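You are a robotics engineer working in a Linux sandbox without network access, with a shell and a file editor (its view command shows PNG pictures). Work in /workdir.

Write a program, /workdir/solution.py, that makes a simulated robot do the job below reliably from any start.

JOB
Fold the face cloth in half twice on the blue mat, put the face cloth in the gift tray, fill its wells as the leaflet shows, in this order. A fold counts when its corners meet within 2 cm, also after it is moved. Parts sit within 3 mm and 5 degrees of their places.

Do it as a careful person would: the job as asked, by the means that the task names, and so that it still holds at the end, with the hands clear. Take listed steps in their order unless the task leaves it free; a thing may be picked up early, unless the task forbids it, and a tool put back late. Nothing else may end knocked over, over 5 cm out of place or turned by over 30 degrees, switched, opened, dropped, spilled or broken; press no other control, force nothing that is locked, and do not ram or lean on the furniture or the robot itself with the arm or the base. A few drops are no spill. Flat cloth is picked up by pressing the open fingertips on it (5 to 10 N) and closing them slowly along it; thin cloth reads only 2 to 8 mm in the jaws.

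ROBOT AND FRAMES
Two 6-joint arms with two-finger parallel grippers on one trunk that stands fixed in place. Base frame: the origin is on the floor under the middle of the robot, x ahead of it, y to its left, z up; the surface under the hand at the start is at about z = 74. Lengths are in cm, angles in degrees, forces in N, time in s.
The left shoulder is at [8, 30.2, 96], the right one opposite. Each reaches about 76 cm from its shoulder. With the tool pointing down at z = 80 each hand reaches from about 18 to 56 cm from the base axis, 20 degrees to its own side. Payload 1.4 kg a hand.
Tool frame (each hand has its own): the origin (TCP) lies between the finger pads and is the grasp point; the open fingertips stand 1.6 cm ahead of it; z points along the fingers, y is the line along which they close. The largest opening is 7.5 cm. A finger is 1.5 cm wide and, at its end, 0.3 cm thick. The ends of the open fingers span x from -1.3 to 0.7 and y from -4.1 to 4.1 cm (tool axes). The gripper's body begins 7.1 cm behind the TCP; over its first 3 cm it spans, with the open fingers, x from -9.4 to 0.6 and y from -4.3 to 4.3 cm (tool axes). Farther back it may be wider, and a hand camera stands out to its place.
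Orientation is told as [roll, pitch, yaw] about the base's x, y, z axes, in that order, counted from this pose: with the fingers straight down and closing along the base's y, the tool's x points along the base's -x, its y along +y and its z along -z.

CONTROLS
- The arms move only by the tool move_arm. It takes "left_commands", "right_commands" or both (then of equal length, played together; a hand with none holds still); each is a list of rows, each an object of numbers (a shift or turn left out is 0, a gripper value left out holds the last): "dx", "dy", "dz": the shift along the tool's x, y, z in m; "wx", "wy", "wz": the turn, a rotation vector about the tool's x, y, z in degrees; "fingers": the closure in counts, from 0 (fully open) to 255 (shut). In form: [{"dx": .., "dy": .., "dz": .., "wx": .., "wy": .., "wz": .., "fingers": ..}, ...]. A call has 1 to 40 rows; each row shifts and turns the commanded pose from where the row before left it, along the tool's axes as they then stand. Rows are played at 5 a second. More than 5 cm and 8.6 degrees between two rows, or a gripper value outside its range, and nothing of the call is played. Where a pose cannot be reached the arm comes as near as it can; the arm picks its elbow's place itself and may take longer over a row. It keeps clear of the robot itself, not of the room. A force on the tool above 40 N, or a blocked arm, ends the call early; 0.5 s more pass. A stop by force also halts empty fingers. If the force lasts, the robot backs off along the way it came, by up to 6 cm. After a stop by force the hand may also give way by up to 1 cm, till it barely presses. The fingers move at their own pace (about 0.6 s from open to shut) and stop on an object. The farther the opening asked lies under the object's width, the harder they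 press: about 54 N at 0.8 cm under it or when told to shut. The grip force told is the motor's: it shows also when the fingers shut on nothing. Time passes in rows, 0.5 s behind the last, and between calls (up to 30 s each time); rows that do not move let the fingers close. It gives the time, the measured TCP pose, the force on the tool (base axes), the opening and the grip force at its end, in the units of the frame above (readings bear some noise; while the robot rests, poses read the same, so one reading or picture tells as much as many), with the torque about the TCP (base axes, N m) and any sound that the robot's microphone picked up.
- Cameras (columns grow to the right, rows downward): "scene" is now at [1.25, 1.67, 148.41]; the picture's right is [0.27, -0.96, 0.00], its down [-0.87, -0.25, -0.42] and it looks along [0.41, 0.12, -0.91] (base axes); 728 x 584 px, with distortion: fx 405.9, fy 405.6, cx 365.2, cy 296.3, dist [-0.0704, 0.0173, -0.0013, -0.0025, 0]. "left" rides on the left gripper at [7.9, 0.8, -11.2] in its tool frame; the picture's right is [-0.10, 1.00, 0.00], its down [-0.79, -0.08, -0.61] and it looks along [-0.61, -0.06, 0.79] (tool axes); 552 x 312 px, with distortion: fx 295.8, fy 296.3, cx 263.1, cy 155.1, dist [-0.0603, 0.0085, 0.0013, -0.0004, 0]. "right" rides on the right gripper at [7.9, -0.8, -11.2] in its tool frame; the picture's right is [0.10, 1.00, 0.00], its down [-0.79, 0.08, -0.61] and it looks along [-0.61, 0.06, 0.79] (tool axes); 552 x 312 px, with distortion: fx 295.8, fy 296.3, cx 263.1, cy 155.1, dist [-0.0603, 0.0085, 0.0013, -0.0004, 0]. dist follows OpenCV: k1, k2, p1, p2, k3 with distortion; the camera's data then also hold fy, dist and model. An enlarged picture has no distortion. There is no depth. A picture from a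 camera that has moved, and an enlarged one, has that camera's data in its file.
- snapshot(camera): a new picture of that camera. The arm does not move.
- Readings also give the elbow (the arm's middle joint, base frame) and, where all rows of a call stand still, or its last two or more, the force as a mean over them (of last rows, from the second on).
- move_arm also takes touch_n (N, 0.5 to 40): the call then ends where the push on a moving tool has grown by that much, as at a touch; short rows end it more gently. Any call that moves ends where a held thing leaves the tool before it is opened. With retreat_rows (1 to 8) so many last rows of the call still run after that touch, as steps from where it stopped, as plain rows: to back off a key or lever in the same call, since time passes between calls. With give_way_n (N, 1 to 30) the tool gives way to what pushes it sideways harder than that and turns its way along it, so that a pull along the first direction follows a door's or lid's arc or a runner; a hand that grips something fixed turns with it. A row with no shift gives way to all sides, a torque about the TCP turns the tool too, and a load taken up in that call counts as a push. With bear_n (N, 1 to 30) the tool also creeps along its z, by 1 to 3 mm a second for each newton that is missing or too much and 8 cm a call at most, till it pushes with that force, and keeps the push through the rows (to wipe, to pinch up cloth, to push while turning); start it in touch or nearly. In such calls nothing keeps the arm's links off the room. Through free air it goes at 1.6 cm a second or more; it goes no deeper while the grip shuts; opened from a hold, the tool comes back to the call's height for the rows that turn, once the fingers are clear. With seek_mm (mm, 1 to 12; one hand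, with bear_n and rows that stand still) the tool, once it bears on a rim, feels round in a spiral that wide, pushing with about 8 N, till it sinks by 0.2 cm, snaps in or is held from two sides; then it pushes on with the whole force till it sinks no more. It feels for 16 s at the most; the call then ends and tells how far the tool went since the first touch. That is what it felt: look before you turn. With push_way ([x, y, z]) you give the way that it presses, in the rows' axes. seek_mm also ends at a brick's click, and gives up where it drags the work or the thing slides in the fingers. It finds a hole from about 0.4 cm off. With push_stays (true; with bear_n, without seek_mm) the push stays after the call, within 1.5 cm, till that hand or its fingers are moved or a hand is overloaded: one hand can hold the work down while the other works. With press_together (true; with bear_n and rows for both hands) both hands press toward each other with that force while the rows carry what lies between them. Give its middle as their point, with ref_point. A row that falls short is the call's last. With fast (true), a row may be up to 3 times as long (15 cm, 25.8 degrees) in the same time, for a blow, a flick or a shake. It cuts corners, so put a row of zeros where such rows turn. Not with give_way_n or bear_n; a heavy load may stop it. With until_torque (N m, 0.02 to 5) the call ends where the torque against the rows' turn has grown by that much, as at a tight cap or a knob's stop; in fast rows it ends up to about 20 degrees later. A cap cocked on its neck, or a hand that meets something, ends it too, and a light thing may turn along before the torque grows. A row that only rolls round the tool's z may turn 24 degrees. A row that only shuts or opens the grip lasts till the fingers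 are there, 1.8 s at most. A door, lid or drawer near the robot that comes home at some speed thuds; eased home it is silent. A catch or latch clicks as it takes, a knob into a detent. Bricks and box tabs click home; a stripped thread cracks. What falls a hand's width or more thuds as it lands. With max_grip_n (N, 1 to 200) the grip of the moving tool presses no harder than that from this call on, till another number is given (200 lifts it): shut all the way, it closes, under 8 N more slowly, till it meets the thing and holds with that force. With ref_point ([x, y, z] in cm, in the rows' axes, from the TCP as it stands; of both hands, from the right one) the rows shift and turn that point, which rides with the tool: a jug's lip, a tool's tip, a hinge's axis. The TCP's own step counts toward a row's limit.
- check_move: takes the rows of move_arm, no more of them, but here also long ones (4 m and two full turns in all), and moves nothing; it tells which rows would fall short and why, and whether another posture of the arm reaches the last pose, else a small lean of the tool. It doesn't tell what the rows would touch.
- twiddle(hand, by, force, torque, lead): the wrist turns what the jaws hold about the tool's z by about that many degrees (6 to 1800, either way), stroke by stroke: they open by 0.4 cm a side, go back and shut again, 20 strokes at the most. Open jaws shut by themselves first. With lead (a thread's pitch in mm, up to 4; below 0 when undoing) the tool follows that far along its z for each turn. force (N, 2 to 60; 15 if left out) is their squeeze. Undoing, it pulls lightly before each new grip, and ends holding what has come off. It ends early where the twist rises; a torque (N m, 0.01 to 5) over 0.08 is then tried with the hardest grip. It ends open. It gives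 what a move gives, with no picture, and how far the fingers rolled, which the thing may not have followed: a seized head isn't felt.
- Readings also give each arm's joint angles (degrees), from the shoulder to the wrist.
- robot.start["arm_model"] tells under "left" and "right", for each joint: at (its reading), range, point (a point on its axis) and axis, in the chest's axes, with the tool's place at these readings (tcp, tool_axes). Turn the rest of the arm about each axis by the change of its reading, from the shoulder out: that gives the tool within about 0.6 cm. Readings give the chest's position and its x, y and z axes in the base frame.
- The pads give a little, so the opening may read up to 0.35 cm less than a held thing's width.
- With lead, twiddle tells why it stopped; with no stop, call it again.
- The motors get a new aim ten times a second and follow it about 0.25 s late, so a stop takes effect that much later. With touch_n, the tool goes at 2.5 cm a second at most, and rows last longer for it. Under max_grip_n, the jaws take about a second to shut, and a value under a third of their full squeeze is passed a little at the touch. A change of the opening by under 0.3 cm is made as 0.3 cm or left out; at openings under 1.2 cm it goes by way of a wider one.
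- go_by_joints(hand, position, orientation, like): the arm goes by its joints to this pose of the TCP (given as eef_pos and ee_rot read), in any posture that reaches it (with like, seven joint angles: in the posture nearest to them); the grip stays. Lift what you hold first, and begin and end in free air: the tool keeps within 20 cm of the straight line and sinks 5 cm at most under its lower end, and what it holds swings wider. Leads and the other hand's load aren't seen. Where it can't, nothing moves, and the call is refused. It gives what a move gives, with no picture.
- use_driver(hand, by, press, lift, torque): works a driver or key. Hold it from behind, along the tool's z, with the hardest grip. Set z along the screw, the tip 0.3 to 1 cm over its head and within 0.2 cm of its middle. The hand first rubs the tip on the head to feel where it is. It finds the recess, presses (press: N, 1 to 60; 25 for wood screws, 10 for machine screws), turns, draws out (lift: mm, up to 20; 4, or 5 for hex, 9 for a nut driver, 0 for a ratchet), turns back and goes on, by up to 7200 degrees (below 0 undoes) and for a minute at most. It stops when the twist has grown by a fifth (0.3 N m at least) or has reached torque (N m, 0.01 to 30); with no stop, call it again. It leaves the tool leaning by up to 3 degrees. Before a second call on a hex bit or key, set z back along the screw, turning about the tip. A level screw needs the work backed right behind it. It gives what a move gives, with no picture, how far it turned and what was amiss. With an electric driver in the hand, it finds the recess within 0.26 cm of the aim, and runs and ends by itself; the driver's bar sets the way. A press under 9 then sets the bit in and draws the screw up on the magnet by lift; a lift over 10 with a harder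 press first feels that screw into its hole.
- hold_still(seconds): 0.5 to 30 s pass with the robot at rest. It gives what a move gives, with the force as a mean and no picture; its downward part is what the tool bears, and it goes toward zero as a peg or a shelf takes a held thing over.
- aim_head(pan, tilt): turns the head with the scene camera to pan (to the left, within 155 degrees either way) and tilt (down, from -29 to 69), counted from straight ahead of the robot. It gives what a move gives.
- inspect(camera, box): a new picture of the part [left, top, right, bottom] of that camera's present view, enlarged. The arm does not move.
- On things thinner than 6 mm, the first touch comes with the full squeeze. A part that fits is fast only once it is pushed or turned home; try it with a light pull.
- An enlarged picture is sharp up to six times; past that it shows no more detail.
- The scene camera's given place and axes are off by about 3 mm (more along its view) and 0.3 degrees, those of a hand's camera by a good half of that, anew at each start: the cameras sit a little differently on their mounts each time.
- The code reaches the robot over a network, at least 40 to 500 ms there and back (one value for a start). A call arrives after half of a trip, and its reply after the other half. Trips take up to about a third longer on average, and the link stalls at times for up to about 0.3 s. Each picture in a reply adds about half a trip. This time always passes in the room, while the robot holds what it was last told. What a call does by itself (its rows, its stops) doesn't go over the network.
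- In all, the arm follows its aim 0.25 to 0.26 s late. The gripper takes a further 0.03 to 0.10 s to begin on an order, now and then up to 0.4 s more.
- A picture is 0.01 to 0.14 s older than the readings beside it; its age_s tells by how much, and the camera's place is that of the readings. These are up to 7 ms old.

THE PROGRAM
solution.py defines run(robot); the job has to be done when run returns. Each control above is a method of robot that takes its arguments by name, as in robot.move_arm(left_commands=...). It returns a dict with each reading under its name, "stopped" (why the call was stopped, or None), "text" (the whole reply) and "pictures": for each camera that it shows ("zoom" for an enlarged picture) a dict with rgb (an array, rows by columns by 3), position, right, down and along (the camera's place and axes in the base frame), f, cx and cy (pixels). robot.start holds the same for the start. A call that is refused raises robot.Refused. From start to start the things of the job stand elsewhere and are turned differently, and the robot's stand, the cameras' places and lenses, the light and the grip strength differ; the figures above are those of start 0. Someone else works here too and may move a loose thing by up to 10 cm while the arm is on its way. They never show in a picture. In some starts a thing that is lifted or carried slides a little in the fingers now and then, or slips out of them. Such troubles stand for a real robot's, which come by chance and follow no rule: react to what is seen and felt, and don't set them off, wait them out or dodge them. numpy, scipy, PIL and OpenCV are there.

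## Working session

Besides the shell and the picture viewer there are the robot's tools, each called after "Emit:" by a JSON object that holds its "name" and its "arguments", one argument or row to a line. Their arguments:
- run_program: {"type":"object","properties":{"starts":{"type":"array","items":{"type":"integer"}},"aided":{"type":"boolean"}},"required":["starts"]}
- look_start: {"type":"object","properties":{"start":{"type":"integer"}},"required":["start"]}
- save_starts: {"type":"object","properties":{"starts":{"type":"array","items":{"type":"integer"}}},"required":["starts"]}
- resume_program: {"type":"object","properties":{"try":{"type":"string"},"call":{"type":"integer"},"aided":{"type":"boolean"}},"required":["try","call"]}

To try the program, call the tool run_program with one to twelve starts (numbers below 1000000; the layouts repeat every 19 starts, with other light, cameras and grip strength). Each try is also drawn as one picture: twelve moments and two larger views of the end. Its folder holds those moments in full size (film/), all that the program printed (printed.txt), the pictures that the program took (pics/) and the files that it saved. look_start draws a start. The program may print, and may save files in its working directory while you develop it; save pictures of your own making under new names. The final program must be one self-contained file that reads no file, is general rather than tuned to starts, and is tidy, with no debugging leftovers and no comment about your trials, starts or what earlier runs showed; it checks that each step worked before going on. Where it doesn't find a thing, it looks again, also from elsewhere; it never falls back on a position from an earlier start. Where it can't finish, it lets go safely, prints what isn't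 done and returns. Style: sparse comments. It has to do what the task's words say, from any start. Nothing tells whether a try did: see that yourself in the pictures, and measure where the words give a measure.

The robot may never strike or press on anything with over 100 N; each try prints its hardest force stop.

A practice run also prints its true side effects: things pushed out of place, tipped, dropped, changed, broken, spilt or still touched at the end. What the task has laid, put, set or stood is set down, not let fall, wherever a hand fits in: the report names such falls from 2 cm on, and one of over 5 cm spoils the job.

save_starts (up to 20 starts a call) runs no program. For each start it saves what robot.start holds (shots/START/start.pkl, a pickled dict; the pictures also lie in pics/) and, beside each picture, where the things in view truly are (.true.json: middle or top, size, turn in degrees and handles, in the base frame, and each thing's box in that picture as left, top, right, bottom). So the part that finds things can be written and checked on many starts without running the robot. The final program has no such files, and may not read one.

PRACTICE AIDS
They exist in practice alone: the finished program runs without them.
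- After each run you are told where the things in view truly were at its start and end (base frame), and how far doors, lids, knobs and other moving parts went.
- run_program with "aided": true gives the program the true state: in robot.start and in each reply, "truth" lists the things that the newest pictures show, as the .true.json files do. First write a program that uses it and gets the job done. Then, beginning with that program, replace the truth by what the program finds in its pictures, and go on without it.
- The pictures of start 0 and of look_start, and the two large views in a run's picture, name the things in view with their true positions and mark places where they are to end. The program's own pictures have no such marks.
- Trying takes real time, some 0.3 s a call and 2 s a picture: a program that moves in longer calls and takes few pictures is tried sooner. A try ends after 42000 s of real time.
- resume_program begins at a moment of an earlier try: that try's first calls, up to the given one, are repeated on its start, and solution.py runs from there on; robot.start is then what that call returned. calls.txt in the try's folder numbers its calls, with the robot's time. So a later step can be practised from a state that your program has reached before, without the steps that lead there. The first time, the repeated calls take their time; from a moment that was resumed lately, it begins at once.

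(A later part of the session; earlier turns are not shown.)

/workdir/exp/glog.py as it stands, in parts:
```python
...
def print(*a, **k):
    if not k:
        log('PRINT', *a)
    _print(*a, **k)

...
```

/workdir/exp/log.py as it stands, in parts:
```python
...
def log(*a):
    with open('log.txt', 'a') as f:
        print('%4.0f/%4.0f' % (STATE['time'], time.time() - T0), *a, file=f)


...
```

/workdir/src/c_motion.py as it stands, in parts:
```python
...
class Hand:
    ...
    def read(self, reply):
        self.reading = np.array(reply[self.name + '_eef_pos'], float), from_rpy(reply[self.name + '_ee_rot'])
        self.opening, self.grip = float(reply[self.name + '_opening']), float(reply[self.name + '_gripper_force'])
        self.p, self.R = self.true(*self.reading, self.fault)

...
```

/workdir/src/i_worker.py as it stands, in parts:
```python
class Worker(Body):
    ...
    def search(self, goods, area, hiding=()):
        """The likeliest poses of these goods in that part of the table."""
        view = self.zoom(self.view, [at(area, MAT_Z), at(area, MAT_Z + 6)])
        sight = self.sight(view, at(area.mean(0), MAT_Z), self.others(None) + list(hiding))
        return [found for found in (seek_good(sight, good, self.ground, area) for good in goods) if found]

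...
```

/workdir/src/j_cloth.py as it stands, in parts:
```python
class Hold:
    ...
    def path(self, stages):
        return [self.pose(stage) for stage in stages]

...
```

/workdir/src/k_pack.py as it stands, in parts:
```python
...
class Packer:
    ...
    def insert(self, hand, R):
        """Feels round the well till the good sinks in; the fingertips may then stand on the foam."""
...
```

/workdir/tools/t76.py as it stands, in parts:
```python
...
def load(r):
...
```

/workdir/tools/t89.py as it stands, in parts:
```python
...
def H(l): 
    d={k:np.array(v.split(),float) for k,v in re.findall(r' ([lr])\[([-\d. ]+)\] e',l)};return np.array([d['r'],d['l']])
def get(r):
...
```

```bash
cd /workdir && ls -d data/r03[1-4]_* | cut -c6-9 | uniq -c; python3 tools/t78.py 031 032 033 034 2>&1 | cut -c1-175
```

```text
      6 r031
     12 r032
     12 r033
     12 r034
031_133  1 l lean   0 n 1 sight  0.53 depth 3.0 flap 3.2 drag -0.0 o0.45 onto  hand -1.4 z4.5 held -1.2 -2.0 open  3.0  1.1 land 3.8 1.4 err  1.0 sum 2.1 t78.1
031_135  1 l lean   0 n 1 sight  0.45 depth 3.2 flap 3.7 drag -0.1 o0.73 onto  hand -4.1 z4.5 held  1.9 -2.0 open  3.3  2.1 land 3.8 3.1 err -0.2 sum 1.5 t77.1
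031_140  1 l lean   0 n 1 sight  0.74 depth 3.2 flap 3.7 drag  0.0 o0.95 onto  hand -2.3 z4.5 held  1.1  0.6 open  3.0  1.2 land 3.6 1.3 err  0.5 sum 2.9 t78.2
031_143  1 l lean  15 n 1 sight  0.92 depth 4.2 flap 4.7 drag -0.3 o0.96 onto  hand -2.6 z4.4 held -1.9 -3.3 open  2.4  1.0 land 3.6 2.3 err  0.8 sum 2.1 t77.4
031_146  1 l lean  15 n 1 sight  0.30 depth 3.3 flap 3.7 drag  0.0 o0.70 onto  hand -3.7 z4.6 held -0.9 -1.9 open  3.5  2.2 land 4.4 2.9 err -0.1 sum 1.5 t77.1
031_147  1 l lean   0 n 1 sight  0.78 depth 3.7 flap 4.2 drag  0.0 o0.68 onto  hand -3.4 z4.7 held  1.7 -2.6 open  2.9  1.2 land 4.0 2.5 err  0.2 sum 2.4 t77.5
032_152  1 l lean   0 n 1 sight  0.68 depth 3.1 flap 3.6 drag -0.1 o0.59 onto  hand -3.8 z4.4 held  1.7 -1.7 open  2.7  1.7 land 3.2 2.5 err -0.4 sum 2.0 t77.3
032_153  1 l lean   0 n 1 sight  0.59 depth 3.6 flap 3.9 drag -0.2 o0.70 onto  hand -3.4 z4.5 held  2.0 -0.5 open  3.2  2.0 land 3.7 2.3 err -0.0 sum 2.1 t77.4
032_154  1 l lean   0 n 1 sight  0.50 depth 3.9 flap 4.5 drag -0.1 o0.72 onto  hand -3.4 z4.4 held  1.2 -2.6 open  2.8  1.5 land 3.4 2.3 err  0.1 sum 2.4 t77.3
032_155  1 l lean  15 n 1 sight  1.16 depth 3.0 flap 3.8 drag -0.4 o0.61 onto  hand -3.3 z4.6 held  2.1 -1.4 open  3.3  1.3 land 4.5 3.0 err  0.8 sum 2.4 t77.4
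032_156  1 l lean   0 n 1 sight  0.64 depth 3.7 flap 3.9 drag  0.0 o0.67 onto  hand -2.8 z4.7 held  1.6 -2.0 open  2.4  1.5 land 2.9 2.2 err  0.2 sum 1.6 t77.2
032_157  1 l lean   0 n 1 sight  0.68 depth 4.0 flap 4.4 drag -0.0 o0.62 onto  hand -3.0 z4.5 held  1.4 -2.8 open  2.1  1.3 land 2.3 1.9 err -0.5 sum 1.5 t77.4
032_160  1 l lean  15 n 1 sight  0.78 depth 3.8 flap 4.4 drag  0.0 o0.67 onto  hand -3.0 z4.6 held  1.5 -2.7 open  2.3  1.2 land 3.1 2.0 err  0.0 sum 2.0 t77.1
032_162  1 l lean  15 n 1 sight  0.71 depth 3.3 flap 3.6 drag -0.2 o0.73 onto  hand -3.8 z4.3 held  1.1 -2.7 open  2.5  1.1 land 3.0 2.5 err -0.6 sum 1.6 t77.0
032_164  1 l lean   0 n 1 sight  1.34 depth 3.3 flap 3.9 drag -0.3 o0.81 onto  hand -2.0 z4.5 held  2.0  1.0 open  3.0  2.3 land 3.4 2.5 err  1.6 sum 2.3 t77.1
032_165  1 l lean  15 n 1 sight  0.66 depth 3.8 flap 4.4 drag  0.0 o0.67 onto  hand -3.6 z4.5 held  1.3 -2.5 open  2.3  0.9 land 3.2 2.5 err -0.1 sum 2.2 t77.2
032_167  1 l lean   0 n 1 sight  0.77 depth 3.6 flap 4.3 drag -0.1 o0.60 onto  hand -3.2 z4.5 held  1.9 -3.3 open  2.8  1.7 land 3.3 2.2 err -0.1 sum 2.1 t77.1
032_170  1 l lean  15 n 2 sight -0.48 depth 3.8 flap 4.8 drag  0.0 o0.68 onto  hand -3.4 z4.5 held  1.7 -2.3 open  2.9  1.3 land 4.0 2.7 err  0.3 sum 2.2 t77.1
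033_171  1 l lean   0 n 1 sight  0.65 depth 3.5 flap 4.0 drag -0.1 o0.63 onto -0.45 hand -3.5 z4.6 held  0.9 -2.7 open  2.4  1.4 land 3.0 2.4 err -0.6 sum 1.0 t77.2
033_173  1 l lean   0 n 1 sight  0.59 depth 4.0 flap 4.6 drag -0.2 o0.72 onto -0.06 hand -3.0 z4.6 held  1.1 -2.3 open  2.4  1.2 land 3.2 2.2 err  0.3 sum 2.1 t77.3
033_175  1 l lean  15 n 1 sight  0.49 depth 3.6 flap 4.2 drag  0.0 o0.67 onto  0.09 hand -3.0 z4.5 held  1.5 -3.0 open  2.4  0.9 land 3.4 2.5 err  0.3 sum 1.8 t77.2
033_176  1 l lean   0 n 1 sight  0.58 depth 3.7 flap 4.3 drag -0.1 o0.59 onto -0.33 hand -3.4 z4.7 held  2.1 -2.0 open  2.8  1.6 land 3.8 2.4 err  0.2 sum 2.3 t77.1
033_177  1 l lean   0 n 2 sight -0.68 depth 3.5 flap 4.6 drag  0.0 o0.68 onto -0.19 hand -3.7 z4.9 held -0.2 -1.2 open  3.6  1.6 land 4.3 2.6 err  0.1 sum 2.4 t77.5
033_179  1 l lean  15 n 1 sight  0.70 depth 3.6 flap 4.3 drag -0.1 o0.67 onto -0.06 hand -2.9 z4.5 held  1.3 -2.8 open  2.5  0.8 land 3.5 2.3 err  0.4 sum 2.1 t77.3
033_181  1 l lean   0 n 1 sight  0.69 depth 4.2 flap 4.6 drag -0.2 o0.70 onto  0.02 hand -2.6 z4.5 held  1.2 -3.0 open  2.4  1.2 land 3.1 1.9 err  0.4 sum 2.3 t77.2
033_183  1 l lean   0 n 2 sight -0.31 depth 3.6 flap 4.2 drag  0.0 o0.73 onto -0.57 hand -3.3 z4.5 held  2.1 -2.6 open  2.8  1.6 land 3.6 2.1 err  0.1 sum 2.6 t77.2
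033_184  1 l lean  15 n 1 sight  0.54 depth 3.1 flap 3.6 drag -0.3 o0.67 onto -0.17 hand -3.7 z4.6 held  1.3 -2.4 open  2.4  1.3 land 3.7 2.6 err -0.2 sum 1.8 t77.2
033_186  1 l lean   0 n 1 sight  1.08 depth 3.0 flap 3.7 drag -0.1 o0.74 onto -0.48 hand -3.9 z4.5 held  3.3 -1.2 open  3.8  2.5 land 4.2 2.9 err  0.0 sum 2.0 t77.0
033_187 -1 l lean   0 n 1 sight -0.08 depth 4.3 flap 4.6 drag -0.4 o0.73 onto  0.41 hand -2.4 z4.6 held  1.5 -2.5 open  2.5  0.5 land 2.9 2.5 err  0.8 sum 1.4 t77.8
033_189  1 l lean  15 n 1 sight  0.65 depth 3.7 flap 4.1 drag -0.1 o0.68 onto -0.42 hand -3.4 z4.5 held  1.6 -2.6 open  2.7  1.6 land 3.6 2.6 err -0.1 sum 1.5 t77.1
034_190  1 l lean   0 n 1 sight  none depth 4.3 flap 4.7 drag -0.8 o0.70 onto -1.02 hand -4.3 z4.5 held -0.9 -1.7 open  3.6 -0.6 land 6.6 5.9 err  2.5 sum 1.6 t76.9
034_191  1 l lean -15 n 2 sight -0.60 depth 3.9 flap 4.3 drag  0.2 o0.77 onto -0.26 hand -3.7 z4.6 held  0.5 -0.5 open  3.1  0.6 land 3.8 1.3 err -1.2 sum 2.5 t77.8
034_193  1 l lean  30 n 1 sight  0.60 depth 3.5 flap 4.5 drag -0.1 o0.72 onto  0.04 hand -3.4 z4.5 held  0.5 -2.7 open  2.3  0.1 land 3.7 2.1 err -0.1 sum 2.4 t78.5
034_194  1 l lean  15 n 3 sight -0.50 depth 3.4 flap 4.2 drag  0.0 o0.59 onto -0.50 hand -3.5 z4.7 held -0.1 -1.3 open  3.1  1.4 land 4.0 2.5 err -0.0 sum 2.1 t77.3
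034_197  1 l lean   0 n 3 sight -0.20 depth 3.3 flap 4.2 drag  0.0 o0.70 onto -0.13 hand -3.5 z4.6 held  1.3 -2.2 open  3.5  1.8 land 4.0 2.6 err  0.1 sum 2.0 t77.0
034_198  1 l lean   0 n 1 sight  0.79 depth 2.9 flap 3.4 drag -0.1 o0.76 onto -0.37 hand -4.1 z4.6 held -0.1 -1.4 open  3.7  2.4 land 4.5 2.9 err -0.0 sum 2.3 t77.1
034_199  1 l lean   0 n 1 sight  0.72 depth 2.8 flap 3.1 drag -0.2 o0.66 onto -0.25 hand -4.0 z4.5 held  3.6  0.6 open  4.3  3.1 land 4.8 3.7 err  0.6 sum 1.9 t77.2
034_201 -1 l lean   0 n 1 sight  0.11 depth 3.2 flap 3.4 drag -0.3 o0.65 onto  0.29 hand -3.3 z4.5 held  2.8 -2.1 open  3.6  2.2 land 3.8 3.5 err  1.1 sum 1.5 t77.5
034_204  1 l lean   0 n 1 sight  0.72 depth 3.7 flap 3.9 drag  0.0 o0.68 onto -0.10 hand -3.5 z4.7 held  1.5 -1.7 open  2.6  1.8 land 3.0 2.8 err  0.0 sum 1.5 t77.1
034_206 -1 l lean   0 n 1 sight -0.04 depth 3.4 flap 3.9 drag -0.4 o0.64 onto  0.05 hand -3.0 z4.5 held  2.8 -2.4 open  3.5  1.2 land 4.0 3.4 err  1.2 sum 1.7 t77.7
034_207  1 l lean   0 n 3 sight -0.08 depth 3.7 flap 4.7 drag  0.0 o0.70 onto -0.69 hand -3.4 z4.5 held -0.8 -4.1 open  3.0  1.6 land 3.2 1.9 err -0.4 sum 2.1 t77.1
034_208  1 l lean   0 n 3 sight  none depth 6.1 flap 6.7 drag -0.8 o0.76 onto -0.07 hand 0.2 z4.5 held -2.6 -3.3 open -1.0 -2.3 land 0.3 -1.6 err -0.0 sum 2.7 t78.9
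```

```bash
cd /workdir && cat > tools/t90.py <<'E'
"""what the outlines tell of the corners' offsets"""
import sys,glob,re
sys.path.insert(0,'/workdir/tools')
from t76 import *
P=lambda l:np.array([[float(x) for x in p.split()] for p in re.findall(r'\[([-\d. ]+)\]',l)])
rows=[]
for r in sorted(sum((glob.glob('/workdir/data/r%s_*'%n) for n in sys.argv[1:]),[])):
    try: o,m,t=load(r)
    except Exception: continue
    L=open(r+'/log.txt').read().split('\n')
    st={}
    with open(r+'/state.pkl','rb') as f:
        while True:
            try: st.update(pickle.load(f))
            except EOFError: break
    _,ahead,side=list(st.values())[0];a=np.radians(ahead);M=np.array([[np.cos(a),np.sin(a)],[side*np.sin(a),-side*np.cos(a)]])
    i=[k for k,l in enumerate(L) if '== fold_twice' in l][0];k=0 if side>0 else -1
    laid=P([l for l in L if '< laid_corners' in l][-1])[k];q1=P([l for l in L[:i] if '< quad' in l][0])[k];q2=P([l for l in L[i:] if '< quad' in l][0])[k]
    rows.append([*(M@(q1-laid)),o[0],o[1],*(M@(q2-laid)),m[:,0].min(),m[:,1].max()])
    print(r[-7:],np.array(rows[-1]).round(1))
X=np.array(rows);d=X[:,[1,5]]-X[:,[3,7]];print('bias',np.median(d,0),'sd',d.std(0),'mad',1.48*np.median(abs(d-np.median(d,0)),0),'true sd',X[:,[3,7]].std(0))
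E
python3 tools/t90.py 033 035 036; sed -n 1,125p src/g_clothsee.py
```

```text
033_171 [-0.5  0.   0.7  0.5 -0.7  0.   0.   0.4]
033_173 [-0.6  1.1  1.1  1.2 -0.8  1.1  0.   1.3]
033_175 [ 0.1  0.9  0.5  0.8  0.2  1.2 -0.3  1.2]
033_176 [-0.3  1.1  0.2  1.1 -0.3  1.4  0.   1.3]
033_177 [-0.1  0.6  0.4  0.7 -0.4  1.3 -0.4  1.3]
033_179 [-0.2  1.   0.8  0.9 -0.3  1.4  0.   1.5]
033_181 [-0.6  1.1  1.3  1.  -0.9  1.3  0.   1.5]
033_183 [-1.4  0.9  0.9  1.  -1.6  0.9  0.   1.5]
033_184 [-0.7  0.7  1.   0.6 -0.6  0.7 -0.1  0.7]
033_186 [-0.2  0.8  0.6  0.8 -0.3  0.8 -0.1  1. ]
033_187 [-0.8  1.4  1.1  1.2 -1.   1.1  0.   1.5]
033_189 [-0.1  0.8  0.7  0.5  0.1  0.8 -0.3  0.7]
035_209 [-0.9  1.3  0.8  1.4 -1.1  1.3  0.   1.3]
035_210 [-0.5  0.9  0.8  0.9 -1.   1.9 -0.4  1.8]
035_211 [-0.9  1.2  0.7  1.  -0.8  1.  -0.1  1. ]
035_213 [-0.5  0.8  0.4  0.5 -0.8  0.5 -0.7  0.5]
035_215 [-0.5  0.7 -0.   0.7 -0.9  1.2 -0.8  1. ]
035_217 [-0.4  0.9  0.7  0.9 -0.9  1.5  0.   1.6]
035_219 [-1.5  1.2  0.8  0.9 -2.2  0.9 -0.4  0.9]
035_220 [-0.3  0.7  0.3  0.6 -2.9  1.5 -3.2  0.7]
035_222 [-0.9  0.3  0.3  0.2 -0.8  0.3 -0.4  0.3]
035_223 [-0.9  1.6  0.7  1.2 -1.2  1.4 -0.1  1.2]
035_225 [-0.5  0.7 -0.3  0.6 -0.9  1.1 -0.8  0.8]
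035_227 [-0.3  0.6  0.3  0.7 -0.3  1.7 -0.8  1.6]
036_228 [-0.9  0.5  1.   1.  -1.5  0.3 -0.4  0.9]
036_230 [-3.3  0.5  0.5  1.1 -3.7  0.2  0.   1.1]
036_231 [-0.6  1.2  0.3  1.1 -0.6  1.8 -0.1  1.6]
036_232 [-0.4  0.3  0.4  0.3 -0.6  1.7 -0.4  1.8]
036_233 [-1.1  0.3 -1.9 -0.  -2.8 -0.  -2.2  0. ]
036_235 [-0.1  0.2 -0.3  0.2  0.   0.6 -0.6  0.4]
036_237 [-0.5  0.8 -0.   0.7 -0.9  2.4 -0.5  2.3]
036_239 [-0.7  0.8  0.6  0.8 -1.2  2.1 -0.3  2.2]
036_240 [-2.2  1.3  1.2  1.7 -2.4  1.6 -0.4  2.2]
036_243 [-0.1  0.8  0.1  0.6 -0.1  1.3 -0.3  1. ]
036_244 [-0.9  0.1 -1.1 -0.  -1.8  0.9 -1.6  0.5]
036_245 [-0.5  1.   0.8  0.8 -0.5  0.4  0.   1. ]
bias [0.08 0.01] sd [0.2  0.32] mad [0.13 0.21] true sd [0.36 0.54]


CLOTH_SIDE = 27.6
CLOTH_TOP = MAT_Z + 0.6


def cloth_and_mat(view, mat):
    """For each pixel, how likely it shows cloth, and the mat; in deep shade the two differ by hue alone."""
    shares = colour_shares(view, mat)
    rgb = cv2.GaussianBlur(view.rgb, (0, 0), 1.2) + 4.0
    warmth = np.log(rgb[..., 0] / rgb[..., 1] * mat[1] / mat[0])
    shade = rgb[..., 1] < 0.75 * exposed_like(view, mat)[1]
    cloth = shares['cream'] + shares['purple'] + shares['white'] + 0.5 * shares['wood']
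    return np.maximum(cloth, shade & (warmth > 0.16)), np.maximum(shares['mat'], shade & (warmth < 0.07))


def warm_share(view, area):
    """For each pixel, from 0 to 1, whether its hue is that of the cloth or of the mat; that area shows both."""
    red, green, blue = np.moveaxis(cv2.GaussianBlur(view.rgb, (0, 0), 1.0) + 2.0, -1, 0)
    warmth = np.log(red * red / (green * blue))
    cold, warm = np.percentile(warmth[area] if area.any() else warmth, (12, 80))
    return np.clip(2 * (warmth - cold) / np.clip(warm - cold, 0.4, 0.8) - 0.5, 0, 1)


def cloth_mask(view, mat, area, on_wood):
    """The largest patch of cloth within that area of the picture."""
    cloth = sum(map(colour_shares(view, mat).get, ('cream', 'purple', 'white'))) if on_wood else cloth_and_mat(view, mat)[0]
    mask = ndi.binary_opening((cloth > 0.4) & (area > 0)).astype(np.uint8)
    slit = cv2.getStructuringElement(cv2.MORPH_ELLIPSE, (1 + 2 * int(0.7 * view.f[0] / (view.pos[2] - MAT_Z)),) * 2)
    patches, count = ndi.label(cv2.morphologyEx(mask, cv2.MORPH_CLOSE, slit))
    if not count:
        return np.zeros_like(area)
    best = 1 + ndi.sum(cloth, patches, np.arange(1, count + 1)).argmax()
    return ndi.binary_fill_holes(patches == best).astype(np.uint8)


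def outline_of(view, mask, levels=(CLOTH_TOP,), gap=0.2):
    """The outline, anticlockwise and evenly spaced, of a slab that fills the mask on each of these levels."""
    rows, cols = np.nonzero(mask[::4, ::4])
    if len(rows) < 20:
        return np.zeros((0, 2))
    seen = view.on_level(4 * np.c_[cols, rows], levels[0])[:, :2]
    cell, low = 0.08, seen.min(0) - 2
    x, y = np.meshgrid(*(np.arange(a, min(b, a + 60), cell) for a, b in zip(low, seen.max(0) + 2)))
    plan = np.min([sample(mask * 255, view.project(at(np.dstack([x, y]), z))) for z in levels], 0)
    contours = cv2.findContours((plan > 127).astype(np.uint8), cv2.RETR_EXTERNAL, cv2.CHAIN_APPROX_NONE)[0]
    if not contours or max(map(len, contours)) < 60:
        return np.zeros((0, 2))
    points = ndi.gaussian_filter1d(low + cell * max(contours, key=len)[:, 0], 1, axis=0, mode='wrap')
    if cv2.contourArea(points.astype(np.float32), True) < 0:
        points = points[::-1]
    run = np.r_[0, np.cumsum(np.linalg.norm(np.diff(points, axis=0), axis=1))]
    return np.stack([np.interp(np.arange(0, run[-1], gap), run, c) for c in points.T], -1)


def edge_offsets(view, cloth, mat, ends, out, z, span=3.0):
    """How far out from the line between these ends the cloth meets the mat, at each end; None where too little shows."""
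    runs, steps = np.linspace(0.03, 0.97, 48), np.arange(-span, span, 0.05)
    px = view.project(at(ends[0] + runs[:, None, None] * (ends[1] - ends[0]) + steps[:, None] * out[:2], z))
    inside, outside = (ndi.uniform_filter1d(sample(share.astype(np.float32), px), 12, axis=1) for share in (cloth, mat))
    score = np.minimum(inside[:, :-16], outside[:, 16:]) + 0.2 * (inside[:, :-16] - inside[:, 16:] - abs(inside[:, 8:-8] - 0.5))
    seen = score.max(1) > 0.65
    runs, offsets = runs[seen], steps[8:-8][score.argmax(1)][seen]
    if len(runs) < 12 or np.ptp(runs) < 0.4:
        return None
    return least_squares(lambda x: x[0] + (x[1] - x[0]) * runs - offsets, [np.median(offsets)] * 2, loss='cauchy', f_scale=0.15).x


def fit_line(points):
    """A point on the best line, its direction (as the points run), and the points' scatter."""
    mean = points.mean(0)
    _, s, vt = np.linalg.svd(points - mean, full_matrices=False)
    return mean, vt[0] * np.sign(vt[0] @ (points[-1] - points[0])), s[1] / np.sqrt(len(points))


def crossing(one, other):
    return one[0] + one[1] * np.linalg.lstsq(np.c_[one[1], -other[1]], other[0] - one[0], rcond=None)[0][0]


class Corner:
    """A corner of an outline: its place, the headings of its two sides, and how far it is from a crisp right angle."""

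    def __init__(self, outline, i, reach=17):
        ring = np.roll(outline, -i, 0)
        ahead, behind = fit_line(ring[2:reach]), fit_line(ring[-2:-reach:-1])
        self.p, self.run = crossing(ahead, behind), 0.2 * i
        self.ahead, self.behind = heading(ahead[1]), heading(behind[1])
        self.angle = (self.behind - self.ahead) % 360
        self.blunt = np.linalg.norm(ring[np.arange(-4, 5)] - self.p, axis=1).min()
        self.flaw = abs(self.angle - 88) / 30 + self.blunt / 0.3 + (ahead[2] + behind[2]) / 0.15


def corners_of(outline):
    if len(outline) < 60:
        return []
    before, after = outline - np.roll(outline, 8, 0), np.roll(outline, -8, 0) - outline
    bend = np.degrees(np.arctan2(before[:, 0] * after[:, 1] - before[:, 1] * after[:, 0], (before * after).sum(1)))
    peaks = np.nonzero((bend > 45) & (bend == ndi.maximum_filter1d(bend, 13, mode='wrap')))[0]
    return sorted((Corner(outline, i) for i in peaks), key=lambda c: c.flaw)


def corner_pairs(outline):
    """The right and the left corner of each edge that faces away from the robot, the crispest first."""
    corners = [corner for corner in corners_of(outline) if corner.flaw < 2.2]
    pairs = [(a, b) for a, b in product(corners, corners)
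             if a.flaw + b.flaw < 3.3 and 23 < (b.run - a.run) % (0.2 * len(outline)) < 33 and a.p[1] < b.p[1]]
    return sorted(pairs, key=lambda pair: pair[0].flaw + pair[1].flaw)[:3]


def quad_of(outline, ahead):
    """The near right, far right, far left and near left corners of a nearly square-cornered outline, or None."""
    if len(outline) < 100:
        return None
    ahead += wrap(cv2.minAreaRect(outline.astype(np.float32))[2] - ahead, 90)
    sides = []
    for out in ahead + np.array([-90, 0, 90, 180]):
        depth, across = outline @ way(out)[:2], outline @ way(out + 90)[:2]
        middle = abs(across - (across.max() + across.min()) / 2) < 0.38 * np.ptp(across)
        side = middle & (depth > (depth.max() + depth.min()) / 2)
        if side.sum() < 10:
            return None
        sides.append(fit_line(outline[side]))
    if max(side[2] for side in sides) > 0.8:
        return None
    return np.array([crossing(sides[k - 1], sides[k]) for k in range(4)])
```

```bash
cd /workdir && for r in 036_230 036_240; do grep -A0 "< laid_corners\|< corner_leads\|< quad\|== fold" data/r$r/log.txt | cut -c1-190; grep -B1 "> laid_corners\|> corner_leads" data/r$r/log.txt | grep "\[\[" | cut -c1-230; done
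```

```text
 219/1090 < laid_corners [[29.4 14.8] [24.7 42.2]]
--
 224/1159 < corner_leads [ 3.9 -0.2]
--
 231/1227 < corner_leads [2.  0.1]
--
 239/1284 < corner_leads [-0.3  0.3]
--
 252/1328 == fold_once [[24.9,42.7,74.3],[25.5,15.3,74.4],[26.2,14.3,75.7],[24.5,40.4,75.6]] o0.52 t76.3 1 2-1(0.5 -1.1) 3-0(-0.8 -2.2) max 2.3
--
 252/1342 < quad [[26.2 13.7] [39.7 14.8] [39.  42.7] [25.2 42.1]]
--
 290/1597 == fold_twice [[26.1,14.7,76.7],[25.5,15.4,74.3],[26.0,14.4,74.9],[25.6,15.2,75.5]] o0.26 t77.3 1 1-0(-0.6 0.7) 2-1(0.5 -1.0) 3-0(-0.5 0.5) 3-2(-0.4 0.8) max 1.1
--
 290/1612 < quad [[25.8 14. ] [38.8 14.6] [39.6 28. ] [25.8 27.4]]
 219/1086    20r  r[47.  18.7 84.9] e[-3  0 -2] Fz-1 o0.46 l[41.9 43.1 85.3] e[-1  1  0] Fz-0 o0.51 [[24.4,42.4,74.3],[29.0,15.2,74.4],[47.3,18.5,83.1],[42.1,44.7,84.2]] o0.70 t85.2
 224/1154    1r  r[31.3 15.7 77.8] e[-1 -1  0] Fz1 o0.46 l[27.4 39.4 77.8] e[ 1  0 -2] Fz2 o0.51 [[24.4,42.4,74.3],[29.0,15.2,74.4],[31.8,15.2,76.1],[27.9,40.9,76.7]] o0.51 t77.7
 231/1222    1r  r[30.1 15.4 77.7] e[ 1 -1 -1] Fz2 o0.44 l[27.5 39.4 78. ] e[1 1 0] Fz-2 o0.51 [[24.5,42.5,74.3],[27.8,15.1,74.4],[30.6,14.7,76.0],[28.0,40.8,76.9]] o0.51 t77.9
 239/1281    1r  r[28.5 15.2 77.8] e[0 1 0] Fz1 o0.46 l[27.3 39.1 78. ] e[0 0 0] Fz-2 o0.51 [[24.8,42.7,74.3],[26.3,15.1,74.4],[29.1,14.4,76.0],[27.9,40.6,76.9]] o0.51 t77.9
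 209/1051 < laid_corners [[29.8 14.1] [27.5 41.2]]
--
 214/1129 < corner_leads [1.1 0.3]
--
 220/1202 < corner_leads [-0.3  0.3]
--
 233/1260 == fold_once [[27.6,41.4,74.3],[27.2,14.1,74.4],[28.5,12.5,75.5],[27.6,39.7,75.7]] o0.52 t75.7 1 2-1(1.2 -1.7) 3-0(-0.1 -1.7) max 2.1
--
 233/1283 < quad [[27.7 12.6] [41.1 13.6] [41.1 40.9] [27.9 40.8]]
--
 278/1589 == fold_twice [[27.3,13.1,76.1],[27.3,14.3,74.3],[28.4,12.7,74.7],[27.1,12.1,75.2]] o0.27 t77.4 1 1-0(-0.0 1.2) 2-1(1.1 -1.6) 3-0(-0.2 -1.0) 3-2(-1.3 -0.6) max 2.2
--
 278/1603 < quad [[27.5 12.3] [40.3 12.1] [40.7 25.9] [27.9 26.5]]
 209/1047    20r  r[47.3 16.4 85.5] e[-1  2  4] Fz-0 o0.36 l[44.6 40.6 85.3] e[-2 -3  0] Fz0 o0.43 [[27.3,41.2,74.3],[29.7,13.9,74.4],[48.1,15.1,83.3],[46.5,41.6,83.9]] o0.70 t84.9
 214/1124    1r  r[32.  14.7 77.9] e[0 0 1] Fz2 o0.36 l[29.8 38.5 78. ] e[-1  0  0] Fz0 o0.43 [[27.4,41.3,74.3],[29.1,13.9,74.4],[33.2,13.0,75.6],[32.0,39.3,76.5]] o0.52 t77.5
 220/1199    1r  r[31.1 14.5 77.8] e[0 0 0] Fz1 o0.36 l[29.5 38.5 78. ] e[-1  0  0] Fz-2 o0.43 [[27.5,41.3,74.3],[28.4,13.8,74.4],[32.4,12.7,75.4],[31.7,39.3,76.5]] o0.52 t77.5
```

```bash
cd /workdir && cat > tools/t91.py <<'E'
"""first fold: how the laid corners move, call by call"""
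import sys;sys.path.insert(0,'/workdir/tools')
from t89 import *
for r in sorted(sum((glob.glob('/workdir/data/r%s_*'%n) for n in sys.argv[1:]),[])):
    d=get(r);L=open(r+'/log.txt').read();L=L[:L.index('== fold_once')];L=L[L.rindex('< laid_corners'):]
    print(r[-7:],d['leans'],'back',(d['back']-d['lay'])[:2,0],'end',(d['end']-d['lay'])[:2,0],'lead held',(d['back'][2:]-d['back'][:2])[:,0]-2.8,'z',d['two'][0][2][2:],'a',(d['end'][2:]-d['end'][:2])[:,0],'b',(d['end'][2:]-d['end'][:2])[:,1],*re.findall(r'< corner_leads (.*)',L))
E
python3 tools/t91.py 033 035 036
```

```text
033_171 [30, 10] back [ 0.1  0.0] end [-0.9  0.0] lead held [-0.6  0.2] z [ 1.1  2.1] a [ 0.7 -0.4] b [-0.5 -0.9] [ 1.6 -0.3] [ 1.5 -0.1] [ 0.5 -0. ]
033_173 [30, 10] back [ 0.0  0.0] end [-0.8  0.0] lead held [ 1.0  0.0] z [ 1.0  2.3] a [ 1.1 -0.6] b [-1.2 -1.1] [ 0.9 -0.5]
033_175 [20, 10] back [ 0.0  0.0] end [ 0.0  0.0] lead held [ 0.7 -0.1] z [ 1.7  2.1] a [ 0.5 -0.8] b [-0.8 -0.9] [ 1.  -0.1]
033_176 [20, 10] back [ 0.0  0.0] end [-0.1  0.0] lead held [ 0.2  0.1] z [ 1.8  2.4] a [ 0.2 -0.2] b [-1.1 -1.0] [ 1.4 -0.6] [ 1.  -0.1]
033_177 [20, 10] back [ 0.0 -0.1] end [-0.0 -0.1] lead held [ 0.5  0.9] z [ 1.4  2.5] a [ 0.4 -0.4] b [-0.7 -0.4] [0.9 0.3] [ 0.5 -0.2]
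033_179 [20, 10] back [ 0.0 -0.1] end [-0.5 -0.1] lead held [ 0.3  0.2] z [ 1.3  2.2] a [ 0.8 -0.4] b [-0.9 -0.9] [ 1.4 -0.1] [ 0.5 -0. ]
033_181 [30, 10] back [-0.1  0.0] end [-0.9  0.0] lead held [ 0.5  0.8] z [ 1.2  2.0] a [ 1.3  0.0] b [-1.0 -0.9] [ 1.4 -0.5] [0.9 0.2]
033_183 [30, 10] back [-0.7 -0.1] end [-1.4 -0.3] lead held [ 3.7  0.6] z [ 1.7  1.6] a [ 0.9 -0.1] b [-1.0 -1.1] [-0.8 -0.2] [-1.   0.1] [-0.7 -0.1]
033_184 [20, 10] back [-0.1  0.0] end [-0.8  0.0] lead held [ 0.5 -0.0] z [ 1.3  3.4] a [ 1.0 -0.6] b [-0.6 -0.9] [ 1.1 -1.2] [ 1.  -0.4]
033_186 [10, 10] back [ 0.0  0.0] end [-0.3 -0.0] lead held [ 0.7  1.3] z [ 1.4  1.7] a [ 0.6  0.0] b [-0.8 -0.5] [1.2 0.3] [ 0.6 -0. ]
033_187 [20, 10] back [ 0.5 -0.8] end [ 0.5 -0.8] lead held [-0.6  2.3] z [ 1.5  2.9] a [-0.8  1.1] b [ 1.1  1.2] [-0.3  0.4]
033_189 [10, 20] back [ 0.0  0.0] end [ 0.0  0.0] lead held [ 0.5 -0.1] z [ 2.2  2.1] a [ 0.7 -0.3] b [-0.5 -0.9] [1.3 0.2] [0.9 0. ]
035_209 [30, 10] back [-0.5 -0.0] end [-1.3 -0.0] lead held [ 0.4  0.7] z [ 1.2  2.0] a [ 0.8 -0.1] b [-1.4 -1.3] [ 0.6 -0.7] [ 0.2 -0. ]
035_210 [20, 10] back [ 0.0  0.1] end [-0.8  0.1] lead held [-0.0  0.2] z [ 1.2  2.7] a [ 0.8 -0.4] b [-0.9 -0.9] [ 0.5 -0.5] [0.3 0.1]
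035_211 [30, 10] back [-0.3  0.1] end [-0.9  0.1] lead held [-0.0  0.1] z [ 1.4  2.3] a [ 0.7 -0.1] b [-1.0 -1.2] [ 0.9 -0.6] [0.2 0.4]
035_213 [20, 10] back [ 0.0  0.0] end [-0.3  0.1] lead held [ 0.1  1.6] z [ 1.6  1.5] a [ 0.4 -0.1] b [-0.5 -0.9] [0.2 0.3]
035_215 [20, 20] back [-0.1  0.0] end [-0.3 -0.1] lead held [-0.1  0.1] z [ 1.4  1.6] a [-0.0 -0.2] b [-0.7 -0.6] [0.1 0.6] [0.2 0.2]
035_217 [20, 10] back [-0.1  0.0] end [-0.9  0.0] lead held [ 0.0  0.9] z [ 1.1  2.0] a [ 0.7 -0.4] b [-0.9 -0.7] [0.5 0.4] [0.1 0.2]
035_219 [30, 10] back [-0.4  0.0] end [-1.8  0.2] lead held [ 0.2  0.8] z [ 0.9  2.2] a [ 0.8  0.1] b [-0.9 -1.0] [1.2 0.3] [0.  0.4]
035_220 [20, 20] back [ 0.0  0.0] end [-0.3  0.0] lead held [ 0.2  1.3] z [ 1.6  2.3] a [ 0.3 -0.1] b [-0.6 -0.5] [0.1 0.5] [0.1 0.2]
035_222 [20, 10] back [-0.5 -0.0] end [-0.8 -0.0] lead held [-0.5  1.0] z [ 1.4  2.4] a [ 0.3 -0.1] b [-0.2 -0.8] [ 1.9 -0.2] [-0.3  0.4]
035_223 [20, 20] back [-0.3  0.0] end [-1.2  0.1] lead held [ 0.3 -0.1] z [ 0.9  2.1] a [ 0.7 -0.4] b [-1.2 -1.3] [ 1.3 -0.4] [0.2 0. ]
035_225 [20, 10] back [-0.1  0.0] end [-0.2  0.0] lead held [-0.5  0.1] z [ 1.5  2.0] a [-0.3 -0.1] b [-0.6 -0.6] [0.9 0.4] [0.1 0.3]
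035_227 [20, 10] back [-0.1  0.0] end [-0.2  0.0] lead held [ 0.1  1.2] z [ 1.7  2.5] a [ 0.3 -0.1] b [-0.7 -0.4] [0.5 0.4] [0.3 0.3]
036_228 [30, 10] back [-0.5  0.1] end [-1.2  0.1] lead held [-0.1  0.2] z [ 1.3  2.1] a [ 1.0 -0.7] b [-1.0 -1.7] [ 1.  -0.5] [0.1 1. ] [ 0.4 -0. ]
036_230 [30, 10] back [-2.7  0.4] end [-3.4  0.5] lead held [-0.2 -0.1] z [ 1.1  2.0] a [ 0.5 -0.8] b [-1.1 -2.2] [ 3.9 -0.2] [2.  0.1] [-0.3  0.3]
036_231 [20, 20] back [-0.3  0.0] end [-0.8 -0.0] lead held [-0.2  0.1] z [ 1.5  2.5] a [ 0.3 -0.3] b [-1.1 -1.4] [ 1.1 -0.3] [ 0.5 -0.1]
036_232 [20, 10] back [ 0.0 -0.1] end [-0.7  0.0] lead held [-0.2  0.2] z [ 1.3  2.1] a [ 0.4 -0.6] b [-0.3 -1.1] [0.5 0.5] [-0.   0.9] [ 0.1 -0.2]
036_233 [20, 10] back [-0.6  0.2] end [-0.6  0.2] lead held [-2.6  0.5] z [ 1.1  2.1] a [-1.9 -0.9] b [ 0.0 -2.3] [ 4.3 -0.8] [ 3.4 -0.3] [-0.8 -0.3]
036_235 [10, 20] back [ 0.0  0.0] end [ 0.0  0.0] lead held [ 0.1  0.0] z [ 1.6  1.8] a [-0.3 -0.4] b [-0.2 -1.1] [0.  1.2] [0.2 0.3]
036_237 [30, 10] back [-0.5  0.0] end [-0.5  0.1] lead held [-0.2  1.1] z [ 1.6  2.5] a [-0.0 -0.4] b [-0.7 -1.1] [1.4 0.1] [-0.  0.]
036_239 [20, 20] back [-0.1  0.0] end [-0.9  0.0] lead held [ 0.1  1.2] z [ 1.1  2.2] a [ 0.6 -0.1] b [-0.8 -0.7] [0.8 0.7] [0.3 0.3]
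036_240 [30, 10] back [-1.3  0.2] end [-2.5  0.3] lead held [ 1.1  1.2] z [ 0.9  1.7] a [ 1.2 -0.1] b [-1.7 -1.7] [1.1 0.3] [-0.3  0.3]
036_243 [10, 10] back [-0.1  0.0] end [-0.3 -0.3] lead held [-0.0 -0.0] z [ 1.5  1.5] a [ 0.1 -0.2] b [-0.6 -1.4] [0.2 1.2] [0.4 0.2]
036_244 [20, 10] back [-0.1 -0.1] end [-0.1 -0.1] lead held [-1.5  1.0] z [ 1.5  2.5] a [-1.1 -0.1] b [ 0.0 -0.8] [1.3 0.2] [0.7 0.1] [0.4 0.1]
036_245 [30, 10] back [ 0.3 -0.4] end [-0.4 -0.5] lead held [-0.5  1.8] z [ 1.0  1.8] a [ 0.1  0.8] b [ 1.4  0.8] [0.7 1.1] [0.2 0.3]
```

```bash
cd /workdir && cat > tools/t92.py <<'E'
import sys;sys.path.insert(0,'/workdir/tools')
from t89 import *
for r in sys.argv[1:]:
    d=get('/workdir/data/r'+r);L=open('/workdir/data/r'+r+'/log.txt').read();L=L[:L.index('== fold_once')];L=L[L.rindex('> corner_leads'):].split('\n')
    two=[l for l in L if ' r[' in l and ' l[' in l and '[[' in l];o=d['back'][:2]
    print('#',r,d['leans'])
    for l,(h,x,z) in list(zip(two,d['two']))[:3]:
        hz=H(l)[:,2]-74
        print(re.search(r' (\d+r)',l)[1].rjust(3),*['| hand %s z%.1f o%s bot %s top %s z%.1f'%(h[k]-o[k],hz[k],re.findall(r' o(\d\.\d\d)',l)[k],x[k]-o[k],x[2+k]-o[k],z[2+k]) for k in (0,1)])
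E
python3 tools/t92.py 035_209 035_219 035_223 035_225 036_235 036_239 036_240 036_244; sed -n '/^def tipped/,/^$/p;/^def grip_axes/,/^$/p;/^FINGERTIP/p' src/*.py
```

```text
# 035_209 [30, 10]
 1r | hand [ 1.8  0.0] z2.9 o0.36 bot [-0.1  0.1] top [ 2.9 -1.1] z1.2 | hand [ 2.3 -2.7] z3.1 o0.57 bot [ 0.0  0.0] top [ 3.1 -1.5] z2.0
 1r | hand [ 1.9  0.0] z3.0 o2.95 bot [-0.8  0.2] top [ 0.8 -1.1] z3.0 | hand [ 2.2 -2.7] z3.0 o2.97 bot [ 0.0  0.0] top [ 1.1 -1.7] z3.8
 6r | hand [-1.1 -0.0] z10.3 o2.95 bot [-0.8  0.2] top [ 0.0 -1.2] z1.6 | hand [-0.7 -2.6] z10.7 o2.97 bot [ 0.0  0.0] top [-0.1 -1.3] z1.6
# 035_219 [30, 10]
 1r | hand [ 1.2  1.3] z3.0 o0.44 bot [ 0.0  0.0] top [ 2.9 -1.2] z0.9 | hand [ 1.5 -1.6] z3.2 o0.51 bot [ 0.0  0.0] top [ 3.3 -1.2] z2.2
 1r | hand [ 1.5  1.3] z3.2 o2.92 bot [-0.6  0.1] top [ 0.9 -0.8] z3.3 | hand [ 1.6 -1.4] z3.2 o2.99 bot [ 0.1 -0.0] top [ 1.3 -1.3] z3.6
 6r | hand [-2.0  0.9] z10.0 o2.96 bot [-1.4 -0.2] top [-0.6 -1.1] z1.7 | hand [-1.2 -1.3] z10.9 o2.99 bot [ 0.2 -0.1] top [ 0.3 -1.1] z1.6
# 035_223 [20, 20]
 1r | hand [ 1.5  0.1] z3.2 o0.36 bot [ 0.0  0.0] top [ 3.0 -1.4] z0.9 | hand [ 2.3 -2.6] z3.0 o0.36 bot [ 0.0  0.0] top [ 2.4 -1.3] z2.1
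 1r | hand [ 1.8 -0.0] z3.4 o2.94 bot [-0.5  0.0] top [ 1.1 -1.3] z3.1 | hand [ 2.5 -2.4] z3.0 o2.96 bot [ 0.0  0.0] top [ 0.5 -1.5] z3.4
 6r | hand [-1.6 -0.1] z10.2 o2.96 bot [-0.9 -0.1] top [-0.2 -1.3] z1.7 | hand [-0.7 -2.3] z10.5 o2.96 bot [ 0.1  0.0] top [-0.3 -1.3] z1.7
# 035_225 [20, 10]
 1r | hand [ 1.7  0.6] z3.0 o0.47 bot [ 0.0  0.0] top [ 2.0 -0.6] z1.5 | hand [ 1.7 -2.1] z3.1 o0.37 bot [ 0.0  0.0] top [ 2.6 -1.0] z2.0
 1r | hand [ 1.7  0.6] z3.0 o2.97 bot [-0.1 -0.1] top [ 0.1 -0.4] z3.0 | hand [ 1.8 -2.0] z3.1 o2.97 bot [ 0.0  0.0] top [ 0.7 -0.8] z3.0
 6r | hand [-1.5  0.5] z10.5 o2.97 bot [-0.1 -0.1] top [-0.4 -0.7] z2.0 | hand [-1.1 -1.9] z10.6 o2.97 bot [ 0.0  0.0] top [-0.1 -0.6] z1.6
# 036_235 [10, 20]
 1r | hand [ 2.0  1.3] z3.2 o0.41 bot [ 0.0  0.0] top [ 2.6 -0.1] z1.6 | hand [ 1.3 -2.6] z2.9 o0.41 bot [ 0.0  0.0] top [ 2.4 -1.6] z1.8
 1r | hand [ 2.0  1.4] z3.1 o3.00 bot [ 0.0  0.0] top [ 0.7  0.3] z3.4 | hand [ 1.4 -2.6] z2.9 o3.03 bot [ 0.0  0.0] top [ 0.2 -1.2] z2.6
 6r | hand [-1.1  1.1] z10.6 o3.00 bot [ 0.0  0.0] top [-0.3 -0.2] z1.9 | hand [-1.7 -2.5] z10.5 o3.03 bot [ 0.0  0.0] top [-0.4 -1.1] z1.6
# 036_239 [20, 20]
 1r | hand [ 1.9  0.7] z3.0 o0.40 bot [-0.1  0.1] top [ 2.6 -0.8] z1.1 | hand [ 1.8 -2.9] z3.1 o0.48 bot [ 0.0  0.0] top [ 3.7 -1.4] z2.2
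 1r | hand [ 2.1  0.6] z3.1 o2.98 bot [-0.7  0.1] top [ 0.6 -0.5] z3.0 | hand [ 1.9 -2.7] z3.1 o2.98 bot [ 0.0  0.0] top [ 0.6 -0.8] z3.1
 6r | hand [-1.2  0.5] z10.4 o2.98 bot [-0.8  0.1] top [-0.2 -0.7] z1.8 | hand [-1.2 -2.8] z10.6 o2.98 bot [ 0.0  0.0] top [-0.1 -0.7] z1.5
# 036_240 [30, 10]
 1r | hand [ 2.6  0.7] z3.2 o0.36 bot [ 0.0  0.0] top [ 3.8 -1.2] z0.9 | hand [ 1.4 -3.1] z3.2 o0.43 bot [ 0.0  0.0] top [ 3.7 -2.4] z1.7
 1r | hand [ 2.8  0.8] z3.3 o2.95 bot [-0.5  0.3] top [ 1.6 -1.3] z3.2 | hand [ 1.4 -3.1] z3.2 o3.02 bot [ 0.0  0.0] top [ 0.7 -1.9] z3.3
 6r | hand [-0.8  0.6] z10.4 o2.95 bot [-1.2  0.4] top [-0.0 -1.3] z1.5 | hand [-1.6 -3.0] z10.8 o3.02 bot [ 0.1  0.1] top [-0.0 -1.6] z1.7
# 036_244 [20, 10]
 1r | hand [ 0.4  0.2] z3.0 o0.34 bot [-0.1  0.0] top [ 0.9 -0.3] z1.5 | hand [ 1.6 -3.7] z3.2 o0.36 bot [ 0.0  0.0] top [ 3.5 -1.8] z2.5
 1r | hand [ 0.5  0.1] z3.0 o3.04 bot [ 0.0  0.0] top [-0.8  0.0] z2.4 | hand [ 1.6 -3.7] z3.2 o2.96 bot [ 0.0  0.0] top [ 0.7 -1.0] z3.1
 6r | hand [-2.7  0.3] z10.4 o3.04 bot [ 0.0  0.0] top [-1.1  0.0] z2.1 | hand [-1.4 -3.6] z10.7 o2.96 bot [ 0.0  0.0] top [-0.1 -0.8] z1.5
def grip_axes(yaw, lean=0.0, tip=0.0):
    """Fingers down, turned by yaw; lean swings them along the pads, tip across them."""
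    return turn(UP, yaw) @ turn([0, -1, 0], lean) @ turn([1, 0, 0], tip) @ DOWN_POSE

def tipped(yaw, lean, toward, tip):
    """As grip_axes, with the fingers swung by tip toward that heading."""
    return turn(way(toward - 90), tip) @ grip_axes(yaw, lean)

FINGERTIP = np.array([-0.1, 0.0, 1.6])
```

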